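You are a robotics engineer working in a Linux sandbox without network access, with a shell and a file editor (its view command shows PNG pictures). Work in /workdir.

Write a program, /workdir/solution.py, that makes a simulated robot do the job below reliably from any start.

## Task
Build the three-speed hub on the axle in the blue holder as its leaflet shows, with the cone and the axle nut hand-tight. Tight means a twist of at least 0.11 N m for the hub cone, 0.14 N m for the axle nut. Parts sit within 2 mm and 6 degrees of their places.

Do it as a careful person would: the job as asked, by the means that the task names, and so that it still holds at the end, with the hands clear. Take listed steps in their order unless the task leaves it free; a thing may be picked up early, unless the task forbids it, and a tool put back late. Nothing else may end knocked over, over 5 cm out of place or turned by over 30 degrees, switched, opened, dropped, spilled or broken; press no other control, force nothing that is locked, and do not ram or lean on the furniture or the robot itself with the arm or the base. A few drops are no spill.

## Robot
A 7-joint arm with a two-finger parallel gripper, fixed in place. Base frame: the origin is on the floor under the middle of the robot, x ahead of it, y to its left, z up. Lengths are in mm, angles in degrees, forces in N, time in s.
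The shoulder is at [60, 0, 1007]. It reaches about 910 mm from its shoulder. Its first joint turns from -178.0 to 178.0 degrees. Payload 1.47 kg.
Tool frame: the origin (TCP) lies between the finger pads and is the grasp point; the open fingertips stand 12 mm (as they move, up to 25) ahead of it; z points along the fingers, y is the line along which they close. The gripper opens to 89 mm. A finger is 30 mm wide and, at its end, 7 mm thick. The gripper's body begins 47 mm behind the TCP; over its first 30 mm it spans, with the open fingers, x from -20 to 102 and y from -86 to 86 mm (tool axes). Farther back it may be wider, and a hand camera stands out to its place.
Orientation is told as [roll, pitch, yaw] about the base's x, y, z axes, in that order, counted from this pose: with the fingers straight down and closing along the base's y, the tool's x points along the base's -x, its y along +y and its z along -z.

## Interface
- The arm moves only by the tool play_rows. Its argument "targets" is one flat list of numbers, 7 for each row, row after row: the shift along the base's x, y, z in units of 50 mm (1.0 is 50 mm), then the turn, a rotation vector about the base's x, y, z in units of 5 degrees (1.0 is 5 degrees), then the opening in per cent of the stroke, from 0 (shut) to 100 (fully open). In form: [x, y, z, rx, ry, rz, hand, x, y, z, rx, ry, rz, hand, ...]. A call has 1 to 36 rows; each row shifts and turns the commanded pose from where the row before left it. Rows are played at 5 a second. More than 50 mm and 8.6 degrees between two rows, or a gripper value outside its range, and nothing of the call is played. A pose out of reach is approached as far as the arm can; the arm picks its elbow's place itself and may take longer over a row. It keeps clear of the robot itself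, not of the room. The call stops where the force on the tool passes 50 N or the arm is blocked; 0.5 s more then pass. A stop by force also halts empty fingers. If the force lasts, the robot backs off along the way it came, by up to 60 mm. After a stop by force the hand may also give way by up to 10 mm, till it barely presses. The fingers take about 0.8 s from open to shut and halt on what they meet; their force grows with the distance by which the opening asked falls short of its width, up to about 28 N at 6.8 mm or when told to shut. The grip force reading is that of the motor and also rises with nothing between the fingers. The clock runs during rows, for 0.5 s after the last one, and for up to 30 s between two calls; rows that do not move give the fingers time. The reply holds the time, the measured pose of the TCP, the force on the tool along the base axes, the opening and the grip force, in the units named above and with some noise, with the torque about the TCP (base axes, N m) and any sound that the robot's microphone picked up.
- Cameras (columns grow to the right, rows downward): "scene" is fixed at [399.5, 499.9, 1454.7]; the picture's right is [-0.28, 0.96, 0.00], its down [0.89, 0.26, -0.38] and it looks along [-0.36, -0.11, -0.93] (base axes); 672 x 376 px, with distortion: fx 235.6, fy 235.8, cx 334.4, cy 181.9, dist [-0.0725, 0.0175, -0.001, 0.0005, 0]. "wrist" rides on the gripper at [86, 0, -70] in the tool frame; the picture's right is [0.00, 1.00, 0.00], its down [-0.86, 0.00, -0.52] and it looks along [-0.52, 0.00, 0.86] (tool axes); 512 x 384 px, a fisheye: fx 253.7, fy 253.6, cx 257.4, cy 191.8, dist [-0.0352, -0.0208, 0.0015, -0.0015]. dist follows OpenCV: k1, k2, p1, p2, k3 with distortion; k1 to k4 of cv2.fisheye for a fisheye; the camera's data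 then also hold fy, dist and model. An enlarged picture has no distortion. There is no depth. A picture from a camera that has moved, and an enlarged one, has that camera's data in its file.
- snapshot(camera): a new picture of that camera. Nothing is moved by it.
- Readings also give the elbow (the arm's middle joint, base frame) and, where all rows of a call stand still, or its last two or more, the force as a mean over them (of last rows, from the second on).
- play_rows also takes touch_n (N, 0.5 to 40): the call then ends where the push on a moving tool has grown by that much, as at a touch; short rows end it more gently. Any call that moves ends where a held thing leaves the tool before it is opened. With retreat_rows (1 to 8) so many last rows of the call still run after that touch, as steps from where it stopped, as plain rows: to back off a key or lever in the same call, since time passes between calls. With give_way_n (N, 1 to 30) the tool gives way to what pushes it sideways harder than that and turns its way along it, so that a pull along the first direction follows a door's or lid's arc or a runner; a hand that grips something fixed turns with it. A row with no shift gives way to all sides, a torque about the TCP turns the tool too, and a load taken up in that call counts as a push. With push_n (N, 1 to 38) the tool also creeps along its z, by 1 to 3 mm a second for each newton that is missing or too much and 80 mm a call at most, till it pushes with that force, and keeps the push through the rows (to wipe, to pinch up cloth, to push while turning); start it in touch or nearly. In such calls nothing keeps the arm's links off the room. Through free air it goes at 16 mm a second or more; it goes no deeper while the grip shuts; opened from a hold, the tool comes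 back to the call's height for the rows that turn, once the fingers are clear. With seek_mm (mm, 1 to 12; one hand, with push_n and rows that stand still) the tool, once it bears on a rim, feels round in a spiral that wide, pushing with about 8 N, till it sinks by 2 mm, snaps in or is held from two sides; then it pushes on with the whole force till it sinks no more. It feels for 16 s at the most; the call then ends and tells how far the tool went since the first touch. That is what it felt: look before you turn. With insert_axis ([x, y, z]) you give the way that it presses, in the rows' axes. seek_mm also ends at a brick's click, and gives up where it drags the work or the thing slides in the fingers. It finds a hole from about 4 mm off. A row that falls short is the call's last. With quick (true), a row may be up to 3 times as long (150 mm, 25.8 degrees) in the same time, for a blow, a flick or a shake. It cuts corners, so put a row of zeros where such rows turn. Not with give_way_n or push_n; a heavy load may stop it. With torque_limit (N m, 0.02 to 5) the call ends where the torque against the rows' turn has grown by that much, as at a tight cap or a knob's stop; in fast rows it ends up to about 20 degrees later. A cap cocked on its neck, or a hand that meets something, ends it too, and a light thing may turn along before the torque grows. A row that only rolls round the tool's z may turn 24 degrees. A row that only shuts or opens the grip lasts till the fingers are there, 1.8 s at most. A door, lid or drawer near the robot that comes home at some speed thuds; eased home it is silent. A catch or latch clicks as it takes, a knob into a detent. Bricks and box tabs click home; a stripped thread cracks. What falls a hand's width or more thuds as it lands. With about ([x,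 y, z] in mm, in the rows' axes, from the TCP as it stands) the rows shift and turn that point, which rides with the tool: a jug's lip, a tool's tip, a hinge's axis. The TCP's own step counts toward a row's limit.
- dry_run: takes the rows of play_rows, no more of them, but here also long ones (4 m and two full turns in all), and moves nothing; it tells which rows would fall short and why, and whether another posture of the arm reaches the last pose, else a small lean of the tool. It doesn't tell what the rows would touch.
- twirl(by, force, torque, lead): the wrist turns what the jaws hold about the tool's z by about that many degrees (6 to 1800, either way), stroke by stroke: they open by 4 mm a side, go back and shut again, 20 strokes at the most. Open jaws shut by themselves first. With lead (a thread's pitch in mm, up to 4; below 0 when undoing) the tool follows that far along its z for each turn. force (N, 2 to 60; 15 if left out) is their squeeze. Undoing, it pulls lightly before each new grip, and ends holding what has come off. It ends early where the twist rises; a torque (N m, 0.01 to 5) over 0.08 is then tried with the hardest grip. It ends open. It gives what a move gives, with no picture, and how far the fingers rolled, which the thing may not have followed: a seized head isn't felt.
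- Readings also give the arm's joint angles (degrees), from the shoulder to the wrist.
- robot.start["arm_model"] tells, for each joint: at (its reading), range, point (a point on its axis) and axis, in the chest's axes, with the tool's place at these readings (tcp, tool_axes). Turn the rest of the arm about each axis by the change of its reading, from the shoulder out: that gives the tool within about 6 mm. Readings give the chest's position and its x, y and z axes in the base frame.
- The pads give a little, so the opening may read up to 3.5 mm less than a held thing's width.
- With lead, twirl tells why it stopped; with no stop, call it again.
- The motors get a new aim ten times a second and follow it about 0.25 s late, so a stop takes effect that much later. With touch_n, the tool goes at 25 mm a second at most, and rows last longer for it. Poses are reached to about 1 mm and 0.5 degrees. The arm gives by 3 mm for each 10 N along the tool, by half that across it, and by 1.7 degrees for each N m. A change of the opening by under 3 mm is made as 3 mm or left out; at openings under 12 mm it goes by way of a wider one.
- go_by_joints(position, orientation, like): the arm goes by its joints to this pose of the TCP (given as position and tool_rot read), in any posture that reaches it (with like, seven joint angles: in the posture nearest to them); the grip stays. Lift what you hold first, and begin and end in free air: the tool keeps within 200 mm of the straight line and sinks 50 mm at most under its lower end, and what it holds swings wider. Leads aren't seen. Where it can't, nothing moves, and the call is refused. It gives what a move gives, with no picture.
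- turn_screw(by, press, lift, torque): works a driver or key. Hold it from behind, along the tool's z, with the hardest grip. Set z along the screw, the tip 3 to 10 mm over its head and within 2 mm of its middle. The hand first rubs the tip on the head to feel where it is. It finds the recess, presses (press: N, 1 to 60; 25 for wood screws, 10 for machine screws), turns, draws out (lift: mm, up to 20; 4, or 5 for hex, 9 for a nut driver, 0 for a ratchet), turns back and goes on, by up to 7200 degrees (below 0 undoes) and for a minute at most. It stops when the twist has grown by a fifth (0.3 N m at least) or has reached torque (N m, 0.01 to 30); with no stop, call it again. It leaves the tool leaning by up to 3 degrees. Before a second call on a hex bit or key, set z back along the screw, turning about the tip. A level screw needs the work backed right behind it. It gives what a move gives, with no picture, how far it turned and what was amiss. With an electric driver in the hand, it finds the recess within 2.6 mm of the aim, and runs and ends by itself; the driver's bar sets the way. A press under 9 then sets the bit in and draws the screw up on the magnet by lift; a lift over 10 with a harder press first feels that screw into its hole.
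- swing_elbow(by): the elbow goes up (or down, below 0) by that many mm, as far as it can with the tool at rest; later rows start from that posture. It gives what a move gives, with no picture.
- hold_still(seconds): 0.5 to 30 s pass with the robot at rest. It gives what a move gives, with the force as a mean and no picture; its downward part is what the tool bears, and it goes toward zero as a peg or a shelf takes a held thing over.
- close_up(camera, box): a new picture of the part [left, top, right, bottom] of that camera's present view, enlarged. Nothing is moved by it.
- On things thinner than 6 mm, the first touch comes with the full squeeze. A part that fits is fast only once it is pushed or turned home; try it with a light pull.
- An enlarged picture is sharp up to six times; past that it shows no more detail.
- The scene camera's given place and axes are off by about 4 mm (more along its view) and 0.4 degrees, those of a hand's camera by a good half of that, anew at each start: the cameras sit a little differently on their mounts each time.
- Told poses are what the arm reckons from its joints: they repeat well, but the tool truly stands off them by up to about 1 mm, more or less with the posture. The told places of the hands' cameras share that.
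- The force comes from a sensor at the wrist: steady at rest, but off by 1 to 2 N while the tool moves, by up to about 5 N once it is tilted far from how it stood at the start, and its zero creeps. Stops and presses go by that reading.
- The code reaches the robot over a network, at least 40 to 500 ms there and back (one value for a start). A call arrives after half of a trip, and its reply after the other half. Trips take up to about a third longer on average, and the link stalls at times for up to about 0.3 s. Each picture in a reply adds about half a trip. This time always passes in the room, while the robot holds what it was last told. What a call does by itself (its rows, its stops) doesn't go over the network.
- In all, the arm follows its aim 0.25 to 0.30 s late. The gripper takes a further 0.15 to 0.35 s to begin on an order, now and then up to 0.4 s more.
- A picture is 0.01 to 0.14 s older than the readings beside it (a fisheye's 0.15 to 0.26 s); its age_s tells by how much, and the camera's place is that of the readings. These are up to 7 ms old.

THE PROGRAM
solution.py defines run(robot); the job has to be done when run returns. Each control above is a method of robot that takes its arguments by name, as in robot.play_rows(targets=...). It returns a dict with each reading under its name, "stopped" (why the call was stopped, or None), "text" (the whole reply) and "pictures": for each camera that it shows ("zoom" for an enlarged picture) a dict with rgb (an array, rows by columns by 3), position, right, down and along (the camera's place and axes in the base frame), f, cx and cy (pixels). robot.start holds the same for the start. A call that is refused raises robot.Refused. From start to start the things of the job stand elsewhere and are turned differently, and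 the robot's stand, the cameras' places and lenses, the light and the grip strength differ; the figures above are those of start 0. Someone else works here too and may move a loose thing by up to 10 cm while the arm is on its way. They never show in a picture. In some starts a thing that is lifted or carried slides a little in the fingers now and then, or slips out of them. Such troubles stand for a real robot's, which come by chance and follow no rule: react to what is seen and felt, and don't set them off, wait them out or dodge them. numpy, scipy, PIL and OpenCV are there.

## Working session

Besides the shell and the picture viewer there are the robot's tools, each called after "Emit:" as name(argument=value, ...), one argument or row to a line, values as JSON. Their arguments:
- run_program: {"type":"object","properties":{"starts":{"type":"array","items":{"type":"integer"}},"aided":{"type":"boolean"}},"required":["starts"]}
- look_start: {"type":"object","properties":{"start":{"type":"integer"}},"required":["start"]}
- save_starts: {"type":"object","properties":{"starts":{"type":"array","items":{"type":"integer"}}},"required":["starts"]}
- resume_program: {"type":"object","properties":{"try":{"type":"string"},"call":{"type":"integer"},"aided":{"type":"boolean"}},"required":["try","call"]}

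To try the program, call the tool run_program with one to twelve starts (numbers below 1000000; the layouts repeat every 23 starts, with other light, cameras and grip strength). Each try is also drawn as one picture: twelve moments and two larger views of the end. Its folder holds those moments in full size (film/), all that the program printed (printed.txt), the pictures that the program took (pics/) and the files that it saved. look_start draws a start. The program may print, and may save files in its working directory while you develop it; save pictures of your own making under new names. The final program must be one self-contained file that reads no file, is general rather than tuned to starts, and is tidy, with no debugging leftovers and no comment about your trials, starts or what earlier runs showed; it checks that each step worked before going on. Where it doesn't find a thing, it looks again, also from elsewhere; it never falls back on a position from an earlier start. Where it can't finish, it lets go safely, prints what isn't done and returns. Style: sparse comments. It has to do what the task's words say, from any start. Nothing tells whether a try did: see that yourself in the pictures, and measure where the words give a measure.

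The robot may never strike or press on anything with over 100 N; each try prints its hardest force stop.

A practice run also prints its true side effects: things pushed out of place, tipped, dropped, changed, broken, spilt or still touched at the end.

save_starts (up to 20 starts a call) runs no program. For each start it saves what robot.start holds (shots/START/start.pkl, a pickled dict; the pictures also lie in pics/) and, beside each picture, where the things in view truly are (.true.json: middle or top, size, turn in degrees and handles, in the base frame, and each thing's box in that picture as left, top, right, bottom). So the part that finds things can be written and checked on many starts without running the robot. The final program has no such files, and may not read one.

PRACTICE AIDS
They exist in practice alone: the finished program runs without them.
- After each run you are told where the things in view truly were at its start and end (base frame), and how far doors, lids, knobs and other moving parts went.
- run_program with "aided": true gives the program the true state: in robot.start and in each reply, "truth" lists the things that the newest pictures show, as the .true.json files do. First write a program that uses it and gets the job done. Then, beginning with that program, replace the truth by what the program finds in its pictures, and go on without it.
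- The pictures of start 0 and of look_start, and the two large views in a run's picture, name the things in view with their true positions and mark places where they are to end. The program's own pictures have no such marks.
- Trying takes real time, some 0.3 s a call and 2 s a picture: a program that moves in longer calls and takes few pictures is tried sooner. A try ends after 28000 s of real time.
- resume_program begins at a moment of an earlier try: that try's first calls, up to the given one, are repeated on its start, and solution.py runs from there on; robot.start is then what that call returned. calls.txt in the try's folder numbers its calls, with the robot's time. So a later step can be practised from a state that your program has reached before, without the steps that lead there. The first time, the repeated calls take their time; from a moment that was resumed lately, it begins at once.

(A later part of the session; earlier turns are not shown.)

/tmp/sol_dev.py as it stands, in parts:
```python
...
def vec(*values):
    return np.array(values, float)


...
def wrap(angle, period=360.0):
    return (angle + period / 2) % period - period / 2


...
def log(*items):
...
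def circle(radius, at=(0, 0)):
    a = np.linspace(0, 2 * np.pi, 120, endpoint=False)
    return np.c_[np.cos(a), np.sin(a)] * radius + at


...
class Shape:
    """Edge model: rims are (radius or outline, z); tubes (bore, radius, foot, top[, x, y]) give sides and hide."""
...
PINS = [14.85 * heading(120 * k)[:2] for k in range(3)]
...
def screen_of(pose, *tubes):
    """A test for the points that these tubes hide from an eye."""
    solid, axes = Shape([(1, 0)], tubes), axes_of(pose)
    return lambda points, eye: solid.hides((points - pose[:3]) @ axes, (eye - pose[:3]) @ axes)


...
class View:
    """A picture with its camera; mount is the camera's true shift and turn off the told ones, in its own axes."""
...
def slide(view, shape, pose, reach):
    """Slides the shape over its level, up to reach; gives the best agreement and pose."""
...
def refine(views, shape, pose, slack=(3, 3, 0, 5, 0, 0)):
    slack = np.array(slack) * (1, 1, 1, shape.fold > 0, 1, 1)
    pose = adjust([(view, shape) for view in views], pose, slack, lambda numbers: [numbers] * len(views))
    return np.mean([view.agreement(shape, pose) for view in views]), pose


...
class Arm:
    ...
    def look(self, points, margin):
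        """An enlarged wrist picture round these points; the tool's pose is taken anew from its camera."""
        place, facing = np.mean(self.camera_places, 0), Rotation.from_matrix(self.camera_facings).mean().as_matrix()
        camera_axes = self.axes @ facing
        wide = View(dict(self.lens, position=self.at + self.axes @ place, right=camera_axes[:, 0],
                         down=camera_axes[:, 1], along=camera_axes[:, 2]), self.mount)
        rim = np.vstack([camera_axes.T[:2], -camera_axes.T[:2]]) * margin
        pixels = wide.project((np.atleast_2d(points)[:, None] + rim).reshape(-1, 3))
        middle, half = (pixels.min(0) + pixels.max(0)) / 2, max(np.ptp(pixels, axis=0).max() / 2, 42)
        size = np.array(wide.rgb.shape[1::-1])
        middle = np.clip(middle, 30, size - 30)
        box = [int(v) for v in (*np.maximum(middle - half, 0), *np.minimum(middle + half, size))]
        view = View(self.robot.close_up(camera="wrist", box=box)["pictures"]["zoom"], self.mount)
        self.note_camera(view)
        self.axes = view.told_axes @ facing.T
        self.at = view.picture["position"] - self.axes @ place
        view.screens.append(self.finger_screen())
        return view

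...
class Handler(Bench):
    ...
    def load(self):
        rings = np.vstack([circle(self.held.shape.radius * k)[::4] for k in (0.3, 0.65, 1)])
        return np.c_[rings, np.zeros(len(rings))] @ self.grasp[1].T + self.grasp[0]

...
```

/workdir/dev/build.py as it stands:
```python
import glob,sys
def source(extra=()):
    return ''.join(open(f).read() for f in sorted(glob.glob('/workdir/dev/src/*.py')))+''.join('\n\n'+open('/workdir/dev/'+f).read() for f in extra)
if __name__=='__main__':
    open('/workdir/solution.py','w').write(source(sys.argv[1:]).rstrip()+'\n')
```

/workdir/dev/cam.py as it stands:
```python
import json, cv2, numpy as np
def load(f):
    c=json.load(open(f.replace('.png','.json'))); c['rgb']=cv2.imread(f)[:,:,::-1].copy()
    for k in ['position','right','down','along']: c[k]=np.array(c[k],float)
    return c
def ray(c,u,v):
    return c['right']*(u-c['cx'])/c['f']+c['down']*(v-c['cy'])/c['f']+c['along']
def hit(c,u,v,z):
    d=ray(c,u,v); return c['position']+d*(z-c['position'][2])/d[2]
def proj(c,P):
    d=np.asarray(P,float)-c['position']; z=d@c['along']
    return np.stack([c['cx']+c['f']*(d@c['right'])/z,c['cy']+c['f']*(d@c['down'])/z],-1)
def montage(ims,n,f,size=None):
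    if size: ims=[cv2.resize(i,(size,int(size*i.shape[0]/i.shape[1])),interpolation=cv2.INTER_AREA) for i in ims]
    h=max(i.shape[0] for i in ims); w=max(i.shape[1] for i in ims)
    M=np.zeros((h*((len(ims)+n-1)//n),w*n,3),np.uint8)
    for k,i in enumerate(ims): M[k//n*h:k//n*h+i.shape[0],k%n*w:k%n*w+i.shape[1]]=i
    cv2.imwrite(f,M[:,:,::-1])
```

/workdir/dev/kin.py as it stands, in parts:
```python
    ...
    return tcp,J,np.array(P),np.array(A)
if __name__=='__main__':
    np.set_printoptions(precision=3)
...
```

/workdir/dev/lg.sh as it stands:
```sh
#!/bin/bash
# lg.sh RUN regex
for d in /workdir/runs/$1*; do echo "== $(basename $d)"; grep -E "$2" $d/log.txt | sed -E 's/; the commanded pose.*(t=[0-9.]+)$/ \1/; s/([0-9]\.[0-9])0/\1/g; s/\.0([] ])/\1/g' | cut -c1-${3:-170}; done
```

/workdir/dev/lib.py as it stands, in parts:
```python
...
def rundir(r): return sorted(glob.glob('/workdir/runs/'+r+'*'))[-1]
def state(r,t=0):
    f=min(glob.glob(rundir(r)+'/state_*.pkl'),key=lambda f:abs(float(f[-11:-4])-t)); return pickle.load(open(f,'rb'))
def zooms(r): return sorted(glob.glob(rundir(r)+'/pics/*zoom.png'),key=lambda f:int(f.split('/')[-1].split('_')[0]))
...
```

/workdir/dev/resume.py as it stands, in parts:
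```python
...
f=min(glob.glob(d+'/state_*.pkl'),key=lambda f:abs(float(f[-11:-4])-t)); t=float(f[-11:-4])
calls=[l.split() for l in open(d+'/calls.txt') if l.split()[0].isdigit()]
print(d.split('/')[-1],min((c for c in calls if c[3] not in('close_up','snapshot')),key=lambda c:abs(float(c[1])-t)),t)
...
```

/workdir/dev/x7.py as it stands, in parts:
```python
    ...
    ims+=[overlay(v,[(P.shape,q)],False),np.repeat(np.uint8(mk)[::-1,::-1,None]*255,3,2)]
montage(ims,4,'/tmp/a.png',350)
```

```bash
cd /workdir/dev; ./lg.sh 027 "^(SETB|SLID|set down|fly|stroke|  twist|fed False)"
```

```text
== 027_start1
set down [219.56 670.32 767.16] 24.1
set down [509.16 458.99 770.95] 36.0
fly failed None [357.9 474.8 924.1] [357.17 476.79 926.3] [78.1 20.8 -23.3 99.1 9 61.9 83.6]
SETBACK the arm does not get to its aim [0.73 -1.99 183.8] 19.6 None t=636.0
fly failed None [357.8 474.4 924] [357.17 476.79 926.3] [77.6 20.6 -22.7 99.2 8.7 61.9 83.7]
SETBACK the arm does not get to its aim [0.63 -2.39 183.7] 25.6 None t=644.5
set down [264.72 601 773.45] 17.87
stroke False 240.4 0.01 [-1.2 2.3 0.1] [[[357 477 872] -41 0]]
stroke False 240.2 0 [-1.1 3.1 0.1] [[[357 477 871] 79 0]]
stroke False 239.8 -0.01 [-0.4 0.2 0.5] [[[357 477 871] -160 0]]
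stroke False 239.7 -0.01 [0.2 0.7 -1.6] [[[357 477 870] -40 0]]
stroke True 104.3 -0.13 [-0.8 -0.3 -0.1] [[[357 477 870] -144 0]]
  twist 0.12 22.8 []
  twist 0.14 22.8 []
  twist 0.15 22.8 []
  twist 0.17 22.8 []
stroke True 11.5 0.16 [-0.6 -0.1 0.5] [[[357 477 870] -151 0]]
  twist 0.17 22.8 []
stroke True 2.6 0.16 [-0.8 1.6 0.2] [[[357 477 870] -153 0]]
SLID 0.5 [0.33 -0.26 -0.03] [-0.87 1.7 -0.54] [[[341 450 905] -152 0]] [341 449.36 901.1 28.28 -0.14 -0.1]
fed False [0.14 0.32 144.82] [0.09 -0.02] 3.33 [0.5 0.4 0.5] t 1161.8
fed False [-0.17 0.47 145.16] [-0.36 0.37] 3.66 [0.6 -0.2 0.9] t 1193.8
fed False [0.16 0.86 146.05] [-0.59 0.65] 4.55 [0.9 2.6 -0.2] t 1227.7
fed False [0.28 1.21 146.25] [0.64 0.43] 4.75 [0.1 0.2 0.9] t 1259.1
fed False [0.34 0.75 146.33] [0.58 1.21] 4.83 [0.1 0.2 1.3] t 1294.5
SETBACK the part does not go on [-0.27 0.31 186.9] 16.8 None t=1296.4
set down [353.97 327.09 765.77] -1.88
fed False [-0.33 0.27 145.18] [-0.28 0.29] 3.68 [0.1 0.1 1.2] t 1358.8
fed False [-0 0.3 145.32] [-0.01 0.14] 3.82 [1.4 1 0.3] t 1392.2
SLID 0.55 [0.99 0.2 0.22] [2.2 -0.21 -2.43] [[[340 450 904] -152 0]] [339.84 449.35 901.02 27.07 0.05 0.06]
fed False [0.12 0.71 145.71] [-1 0.51] 4.2 [1.2 1.2 0.5] t 1427.7
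fed False [0.38 0.84 146.2] [0.88 -0.12] 4.7 [1.1 2.8 -0.2] t 1461.4
SLID 0.47 [-0.87 0.06 1.84] [-1.13 0.19 2.36] [[[340 449 904] -152 0]] [339.99 449.55 901.19 29.03 -1.14 -1.63]
fed False [-0.42 -0.06 144.49] [-0.12 0.26] 2.99 [0 -0.2 1.4] t 1496.9
SETBACK the part does not go on [-1.27 -1.49 189.3] 16.8 None t=1498.9
set down [353.36 326.39 768.41] 0.06
fed False [0.1 0.43 145.05] [0.13 0.4] 3.55 [0.2 -0.3 0.8] t 1563.7
fed False [0.38 0.65 145.44] [0.43 0.48] 3.94 [0.9 2.1 0.4] t 1595.2
SLID 0.54 [-0.04 -0.21 1.07] [0.1 -0.71 -2.14] [[[340 450 904] -152 0]] [340.6 449.66 901.34 29.12 0.09 0.1]
fed False [-0.2 0.4 145] [-1 0.07] 3.5 [0.8 3 0.3] t 1628.8
fed False [0.11 1 145.74] [0.43 0.38] 4.23 [0.3 -0.2 0.9] t 1669.7
fed False [-0.07 0.58 145.97] [0.37 1.04] 4.46 [-0.4 -1 1.2] t 1694.3
SETBACK the part does not go on [-1.37 -1.09 188.3] 17.2 None t=1696.2
set down [352.86 325.92 766.94] -0.42
fed False [-0.32 -0.24 144.59] [-0.44 -0.28] 3.09 [0.2 -0.4 1.3] t 1759.3
fed False [-0.46 -0.06 144.73] [-0.46 -0.02] 3.23 [0.5 -0.1 1.3] t 1791.3
fed False [-0.23 0.24 145.01] [-1.02 0.08] 3.51 [-0.2 -0.1 1.2] t 1834.3
fed False [0.12 0.17 144.92] [0.45 -0.53] 3.42 [0.5 -0.1 1.1] t 1869.9
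fed False [-0.1 0.24 145.33] [-0.06 0.67] 3.83 [-0.1 1.8 1.1] t 1901.5
SETBACK the part does not go on [-0.07 -0.89 187.5] 17.2 None t=1903.3
set down [353.64 326.66 767.07] 0.19
fed False [-0.35 0.18 144.75] [-0.49 0.15] 3.25 [1.5 3.3 0.6] t 1968.4
fed False [0.08 0.21 144.85] [-0.1 0.12] 3.36 [-0.1 0.2 0.9] t 2002.2
fed False [-0.11 0.22 145.06] [-0.89 0.25] 3.56 [-0.1 -0.3 1.1] t 2039.7
fed False [-0.27 0.66 145.17] [0.12 -0.06] 3.67 [0.6 0.2 1] t 2073.7
fed False [-0.09 0.68 145.81] [0.42 1.1] 4.31 [0.3 0 1.1] t 2109.4
SETBACK the part does not go on [0.43 0.51 186.9] 17.2 None t=2111.2
set down [354.26 326.91 766.49] -0.07
fed False [0.27 0.58 145.47] [0.4 0.4] 3.97 [1.5 3.6 -0.1] t 2176.2
fed False [-0.07 0.89 146.1] [-0.29 0.74] 4.6 [0.4 0.2 1.2] t 2215.2
fed False [0.1 1.23 146.42] [-0.61 0.85] 4.91 [0.4 0.1 1.4] t 2248.8
fed False [0.13 1.53 146.53] [0.57 0.53] 5.02 [0.6 0.5 1.4] t 2280.3
fed False [0.07 0.84 146.84] [0.52 1.29] 5.33 [1.3 3.2 0.2] t 2322.6
SETBACK the part does not go on [-1.27 -1.49 186.7] 16.8 None t=2324.4
set down [352.67 325.25 765.87] 0.15
== 027_start2
set down [614.73 -72.11 768.53] 6.16
set down [699.7 210.79 770.41] 12.19
set down [624.19 -83.19 766.94] 6.08
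set down [740.58 -106.94 828.08] 24.19
set down [677.18 210.81 773.91] 17.79
stroke False 240.1 -0.01 [-0.3 -0.3 -4.1] [[[711 53 872] 144 0]]
stroke False 239.8 0 [0 -0.3 0.1] [[[711 53 871] -95 0]]
stroke False 240.4 -0.01 [-2.6 1.5 0.5] [[[711 53 871] 25 0]]
stroke False 240 -0.01 [3 0.9 -3.9] [[[711 53 870] 145 0]]
stroke True 100.1 -0.11 [-0.2 0 0.4] [[[711 53 870] 45 0]]
  twist 0.11 22.9 []
  twist 0.13 22.9 []
  twist 0.16 22.9 []
stroke True 8.6 0.13 [-0.1 -0.1 -0.3] [[[711 53 870] 36 0]]
  twist 0.15 22.9 []
  twist 0.15 22.9 []
  twist 0.12 22.9 []
  twist 0.21 22.9 []
stroke True 11.4 0.18 [-0.1 -0.3 0.1] [[[711 53 870] 25 0]]
fed False [-0.2 -0.1 144.71] [-0.44 0.29] 3.21 [0.1 -0.1 0.7] t 1158.5
fed False [-0.1 -0.03 144.73] [-0.27 0.2] 3.22 [0.4 -0.8 0.7] t 1192.6
fed False [0.64 0.16 149.36] [-0.55 0.64] 7.86 [-0.6 -0.1 0.7] t 1218.7
fed False [-0.07 -0.09 144.51] [0.01 -0.59] 3.02 [0.4 -0.5 1.3] t 1249.2
fed False [-0.21 0.13 144.95] [-0.31 1.13] 3.45 [0.1 -0.2 0.5] t 1280.4
SETBACK the part does not go on [0.16 0.22 186.9] 16.9 None t=1282.3
set down [707.35 -95.73 768.15] 0.08
fed False [0.61 -0.09 145.39] [0.24 0.22] 3.89 [2.6 0.6 0.5] t 1339.9
fed False [0.71 -0.04 145.67] [0.41 0.12] 4.17 [2.5 0.7 0.1] t 1370.5
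fed False [1.43 -0.2 146.02] [0.21 0.18] 4.52 [0.7 0.4 0.7] t 1402.2
fed False [0.81 0.39 146.26] [0.98 0.13] 4.76 [0.2 -0.1 0.3] t 1432.0
fed False [1.05 0.28 146.46] [1.27 1.49] 4.97 [-1.9 1.2 1] t 1466.2
SETBACK the part does not go on [0.06 -1.08 186.4] 16.9 None t=1467.9
set down [704.86 -95.63 766.93] -0.01
fed False [0.22 -0.28 144.98] [0.03 0.22] 3.48 [0.6 0.1 0.4] t 1531.0
fed False [0.23 -0.09 145.77] [-0 0.48] 4.27 [4.2 -0.1 -0.3] t 1563.6
fed False [0.77 0.03 145.78] [-0.29 0.34] 4.28 [0.8 0.2 0.5] t 1594.4
fed False [0.57 0.24 145.9] [0.74 -0.14] 4.4 [0.4 -0.1 0.5] t 1624.7
SLID 0.62 [0.21 0.33 2.36] [0.75 -1.53 -1.28] [[[678 50 901] 95 0]] [678.07 51.32 901.6 34.36 -0.15 0.06]
fed False [0.47 0.03 145.76] [0.86 1.07] 4.26 [-0.1 0 0.5] t 1660.1
SETBACK the part does not go on [-0.24 0.12 188.5] 16.9 None t=1661.8
set down [706.61 -95.68 769.34] -1.18
fed False [0.62 -0.05 145.41] [0.24 0.43] 3.9 [2.4 -1.2 -0.1] t 1725.8
fed False [0.28 -0.47 145.9] [-0.01 -0.15] 4.4 [4.2 0.1 -0.2] t 1756.3
fed False [0.99 -0.29 146.05] [0 0.11] 4.55 [0.6 -0.7 0.3] t 1788.2
fed False [0.77 -0.42 146.21] [0.85 -0.73] 4.71 [0.1 -0.3 0.6] t 1818.7
SLID 0.6 [0.98 -0.21 0.29] [-0.06 -1.38 -1.43] [[[679 51 903] 95 0]] [679.11 52.26 902.21 35.5 -0.17 -0.27]
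fed False [1.28 0.26 146.03] [1.2 1.19] 4.53 [4.8 0 -0.4] t 1849.1
SETBACK the part does not go on [-0.44 -0.18 186.5] 16.9 None t=1850.8
set down [705.49 -95.53 766.77] -1.39
fed False [0.15 -0.22 145.11] [-0.02 0.26] 3.61 [0.5 -0.5 0.6] t 1911.7
fed False [0.35 -0.3 145.35] [0 0.17] 3.85 [0.5 0.1 0.6] t 1943.6
fed False [1.07 -0.57 146.1] [0.28 -0.28] 4.6 [2.5 0.4 0.1] t 1975.7
fed False [0.9 -0.53 146.08] [1.31 -0.85] 4.58 [2.8 0.3 0.3] t 2010.4
fed False [0.63 -0.34 145.91] [0.87 0.73] 4.41 [0.6 -0.3 0.9] t 2040.8
SETBACK the part does not go on [-0.24 -0.58 187] 16.9 None t=2042.5
set down [705.63 -95.17 767.09] -0.04
fed False [0.23 -0.12 145.4] [-0.18 0.45] 3.9 [0.1 -0.4 0.6] t 2109.6
fed False [0.55 0.26 145.87] [0.34 0.82] 4.37 [0.4 -0.1 0.7] t 2140.3
fed False [0.76 0.22 145.76] [-0.27 0.73] 4.26 [0.7 -0.2 0.5] t 2174.8
fed False [0.69 0.05 146.15] [0.57 -0.11] 4.65 [4.7 -0.4 -0.3] t 2208.5
fed False [0.78 0.3 146.27] [0.98 1.59] 4.77 [2.6 0.3 0.4] t 2240.4
SETBACK the part does not go on [-0.34 -0.98 186.9] 16.9 None t=2242.2
set down [706.01 -95.76 767.03] 0.12
== 027_start6
set down [589.48 433.82 768.52] 23.94
SLID 0.42 [-0.89 0.04 0.75] [-0.06 -0.23 0.35] [[[465 121 744] -59 0] [[525 161 906] -81 0] [[332 104 744] -125 0]] [523.84 160.26 900.62 73.65 0.03 0.07]
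SETBACK the part is not where it was [-209.16 -81.65 65.85] 38.7 None t=546.6
SETBACK the part slipped from the fingers [-83.79 -78.01 125.2] 12 stopped in row 6: the held thing left the tool t=804.0
fed False [-0.12 0.7 151.2] [-0.03 0.37] 25.73 [1 0 0.9] t 846.9
fed False [-0.89 -0.35 151.36] [-1.33 -0.65] 25.63 [0.7 -0.4 1] t 872.6
fed False [-0.72 -0.89 151.33] [-1.76 -1.24] 25.43 [0.6 -0.4 0.9] t 898.6
fed False [-0.72 1.07 151.52] [-0.7 -0.05] 25.53 [0.7 -0.3 0.4] t 922.7
fed False [-0.94 0.43 151.37] [-0.96 0.62] 25.43 [0.7 -0.1 1] t 946.9
SETBACK the part does not go on [-3.29 0.49 190] 22.7 None t=948.4
set down [444.19 303.68 769.13] 0.09
SLID 0.36 [-1.36 0.11 0.42] [0 0.56 -1.49] [] [507.38 172.32 900.8 22.93 -0.02 0.18]
fed False [-1.38 0.27 150.66] [-1.62 -0.17] 25.46 [1.2 -0.7 0.5] t 1005.5
fed False [-2.27 -0.22 150.43] [-2.41 -0.69] 25.23 [0.5 -0.1 1.1] t 1039.1
stroke False 240 0 [4.7 -1.3 0.4] []
stroke False 239.8 -0.02 [0.5 -0.5 3] []
stroke False 239.7 -0.02 [0.6 0 2.5] []
stroke False 240 -0.02 [0.9 -0.3 0.4] []
stroke False 240 -0.01 [1.2 -0.6 0.6] []
stroke False 240.2 -0.02 [1.2 0.1 0.2] []
stroke False 239.9 -0.01 [4.2 -0.9 2.1] []
stroke False 240 -0.02 [1 0.3 0.7] []
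stroke False 239.9 -0.01 [0.9 -0.9 3] []
stroke False 239.8 -0.01 [0.9 0 2.9] []
stroke False 240.4 -0.01 [1.6 0 0.9] []
stroke False 240.1 -0.01 [1 -0.1 2.6] []
stroke False 240.1 -0.01 [1.2 0.1 0.5] []
stroke False 239.7 -0.01 [0.8 0.2 0.7] []
stroke False 240 0 [1 0.6 3.1] []
stroke False 240.3 0 [3.2 -1.5 0] []
stroke False 240.3 -0.01 [0.8 0.3 0.5] []
stroke False 240 -0.01 [1 -0.2 0.4] []
stroke False 240 -0.02 [0.9 -0.3 0.7] []
stroke False 240 -0.02 [0.6 0.9 2.9] []
stroke False 240 -0.01 [4.2 -1.2 0.1] []
stroke False 240 0 [1.3 0.2 0.7] []
stroke False 240.1 -0.02 [1.2 0.1 0.6] []
stroke False 240 -0.02 [1.6 -0.3 0.3] []
stroke False 240.2 -0.02 [1 -0.1 0.8] []
stroke False 240 -0.01 [3.2 -0.8 2] []
stroke False 240.3 -0.01 [0.5 -1.4 4] []
stroke False 239.8 -0.01 [0.7 0.3 1.1] []
stroke False 240.1 -0.02 [0.6 -0.1 1.3] []
stroke False 240.1 -0.02 [1.4 0 2.9] []
stroke False 239.9 0 [1.1 0 3.9] []
stroke False 239.6 -0.02 [1.5 2.7 1.1] []
stroke False 239.8 -0.02 [2.2 0.9 2.2] []
stroke False 240 -0.02 [1 0.5 0.8] []
stroke False 240 -0.02 [1.2 3.4 2.5] []
stroke False 239.8 -0.03 [1.1 -0.8 1.2] []
stroke False 239.7 -0.02 [1.1 0 1] []
stroke False 240.2 -0.02 [1.3 0.3 0.8] []
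stroke False 240.1 -0.02 [4.7 -1.3 0.5] []
stroke False 240.2 -0.02 [1.6 -0.2 0.6] []
stroke False 239.9 -0.02 [3.7 -0.6 2] []
stroke False 240 -0.04 [2.2 0.7 0.8] []
stroke False 240 -0.02 [1.3 1.2 0.9] []
stroke False 240.2 -0.02 [0.5 0.1 3.6] []
stroke False 239.8 -0.01 [2.8 1.5 1] []
stroke False 240.1 -0.01 [4 -0.7 1.1] []
stroke False 240 -0.01 [0.7 0.1 3.4] []
stroke False 240.2 -0.01 [0.9 0.6 0.9] []
stroke False 240.1 -0.01 [0.6 -0.2 3.3] []
stroke False 240.1 -0.01 [0.8 -0.2 3.4] []
stroke False 240.2 -0.02 [1.1 -0.2 1.4] []
stroke False 239.9 -0.02 [1.1 -0.3 1] []
stroke False 240.2 -0.03 [0.8 -0.3 1] []
stroke False 240.2 -0.01 [1.6 -0.2 1] []
stroke False 240.6 -0.01 [0.9 0 3.1] []
stroke False 240 -0.01 [0.9 -0.7 3.4] []
stroke False 240.2 -0.02 [1 -0.6 1] []
stroke False 240.1 -0.01 [0.8 0.3 4.1] []
stroke False 240.1 0 [4.8 -0.6 3.2] []
stroke False 240.1 -0.01 [0.9 0.1 0.6] []
```

```bash
cd /workdir/dev
grep -A12 "t=804" ../runs/027_start6/log.txt | cut -c1-150 | head -14; grep -E " 80[0-9]\.| 81[0-9]\.| 82[0-9]\." ../runs/027_start6/calls.txt | tr '\n' ';'; python3 - <<'EOF'
from lib import *
calls=[l.split() for l in open(rundir('027_start6')+'/calls.txt') if l.split()[0].isdigit()]
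T=[float(c[1]) for c in calls if c[3]=='close_up']; print([(i,t) for i,t in enumerate(T) if t>795], len(zooms('027_start6')),len(T))
EOF
cat > mt.py <<'EOF'
"""mt.py RUN T0 T1 [cols size]: montage of the zoom pictures taken between two times"""
from lib import *
def timed(r):
    calls=[l.split() for l in open(rundir(r)+'/calls.txt') if l.split()[0].isdigit()]
    T=[float(c[1]) for c in calls if c[3]=='close_up']; Z=zooms(r); return list(zip(T[-len(Z):],Z))
if __name__=='__main__':
    ims=[]
    for t,f in timed(sys.argv[1]):
        if float(sys.argv[2])<=t<=float(sys.argv[3]):
            im=load(f)['rgb'][::-1,::-1].copy(); cv2.putText(im,str(t),(5,30),0,1,(255,255,0),2); ims.append(im)
    montage(ims,int((sys.argv[4:]+[6])[0]),'/tmp/a.png',int((sys.argv[5:]+[280])[0]))
EOF
python3 mt.py 027_start6 790 835 7 270
```

```text
SETBACK the part slipped from the fingers [-83.79 -78.01 125.20] 12.00 stopped in row 6: the held thing left the tool; the commanded pose is now the m
near hub cone 0.54 [414.85 114.41 739.80 0.00] [[0]] [-101 3 118 148 -5 33 24]
down [0.15 -0.31 -0.17] None [0.60 -0.80 0.50]
shut 22.70 27.70 [0.70 -0.40 0.60] 0.35 [1.26 -0.67 29.79] t 823.60
sight 0.31 0.35 [-0.31 0.41 -0.00] 22.70 [-100 -7 119 118 7 57 -5]
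tip 0.40 [-0.04 0.46]
touch 25.53 -0.10 [0.20 0.70 3.70]
touch 25.53 -0.10 [-1.00 -0.30 4.00]
touch 25.73 -0.10 [-0.80 0.00 4.10]
fed False [-0.12 0.70 151.20] [-0.03 0.37] 25.73 [1.00 0.00 0.90] t 846.90
sight 0.35 0.31 [0.11 0.71 0.00] 22.70 [-95 -8 114 118 9 58 -7]
tip 0.42 [0.46 0.37]
touch 25.53 -0.10 [-1.50 -0.60 5.20]
386 800.0 s close_up;387 802.0 s play_rows;388 804.0 s play_rows;389 806.1 s play_rows;390 807.7 s play_rows;391 809.8 s play_rows;392 810.2 s close_up;393 814.3 s play_rows;394 814.6 s close_up;395 817.1 s play_rows;396 819.0 s play_rows;397 821.0 s play_rows;398 823.6 s play_rows;399 824.0 s close_up;400 825.9 s play_rows;401 828.7 s play_rows;402 829.0 s close_up;[(83, 800.0), (84, 810.2), (85, 814.6), (86, 824.0), (87, 829.0), (88, 850.7), (89, 876.4), (90, 902.5), (91, 926.5), (92, 963.4), (93, 967.5), (94, 976.0), (95, 981.4), (96, 1009.4), (97, 1043.1), (98, 1065.0), (99, 1563.2), (100, 2062.7), (101, 2563.1)] 102 102
```

View /tmp/a.png

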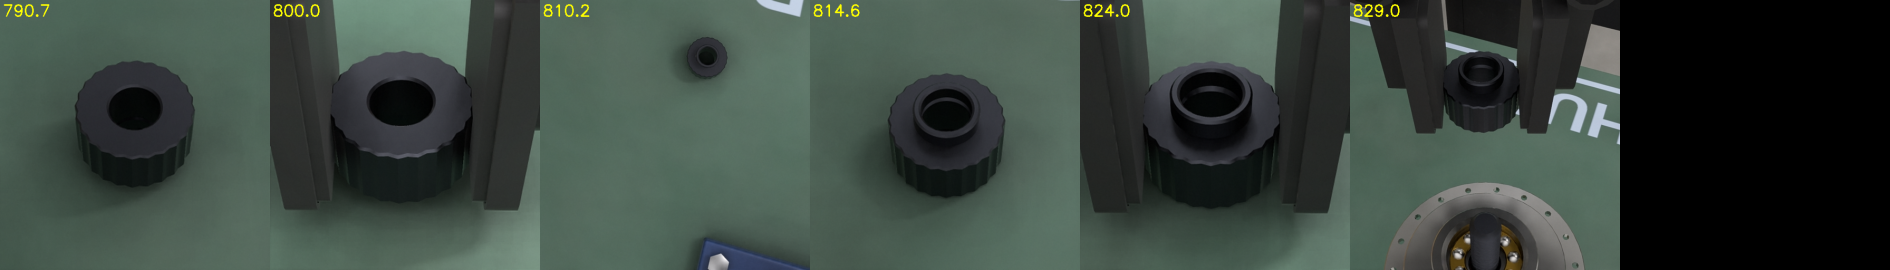

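```bash
cd /workdir/dev; cat > x9.py <<'EOF'
from mt import *
PT=Shape([(circle(1,at),21.75) for at in PINS],[(0,2.03,14.5,20.6,*at) for at in PINS],fold=3,spacing=0.25)
for r in ['024','026','027_start1','027_start2','027_start6']:
    steps={int(l.split()[1]):float(l.split('t=')[-1]) for l in open(rundir(r)+'/log.txt') if l.startswith('STEP')}; Z=timed(r); out=[]
    for k in range(7,13):
        s,a=state(r,steps[k]); f=min(Z,key=lambda z:abs(z[0]-steps[k]-.3))[1]; v=View(load(f),a['mount'])
        v.screens.append(screen_of(np.r_[s['axle'],0,0,0],(0,4.9,40,151)))
        c=np.array(s['stack'][6][1]); c[4:]=0
        R=[slide(v,PT,c+vec(0,0,0,y,0,0),0.5) for y in np.arange(-60,60,2.)]; sc=np.array([x[0] for x in R]); i=sc.argmax()
        second=max(sc[j] for j in range(60) if abs(wrap(2*(j-i),120))>7)
        e,p=refine([v],PT,R[i][1],(.3,.3,0,5,0,0)); out.append('%.1f(%.2f/%.2f)'%(p[3]-c[3],sc[i],second))
    print(r,*out)
EOF
python3 x9.py
```

```text
024 -0.2(0.54/0.28) -1.3(0.53/0.38) 0.4(0.51/0.16) 0.1(0.61/0.25) 0.1(0.53/0.24) 0.2(0.54/0.30)
026 -0.9(0.46/0.38) -1.0(0.53/0.28) -0.7(0.42/0.19) -0.8(0.51/0.24) -0.6(0.50/0.26) -0.6(0.58/0.30)
027_start1 0.0(0.52/0.22) -0.1(0.49/0.25) -0.4(0.60/0.21) 0.4(0.67/0.24) 1.8(0.31/0.27) -0.8(0.41/0.23)
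027_start2 0.6(0.52/0.27) 0.6(0.60/0.24) 0.4(0.63/0.25) 0.5(0.50/0.29) 0.9(0.60/0.30) 1.1(0.44/0.22)
027_start6 -0.2(0.57/0.34) -0.2(0.48/0.31) 0.7(0.46/0.20) 2.1(0.61/0.29) 1.3(0.46/0.26) 1.9(0.46/0.21)
```

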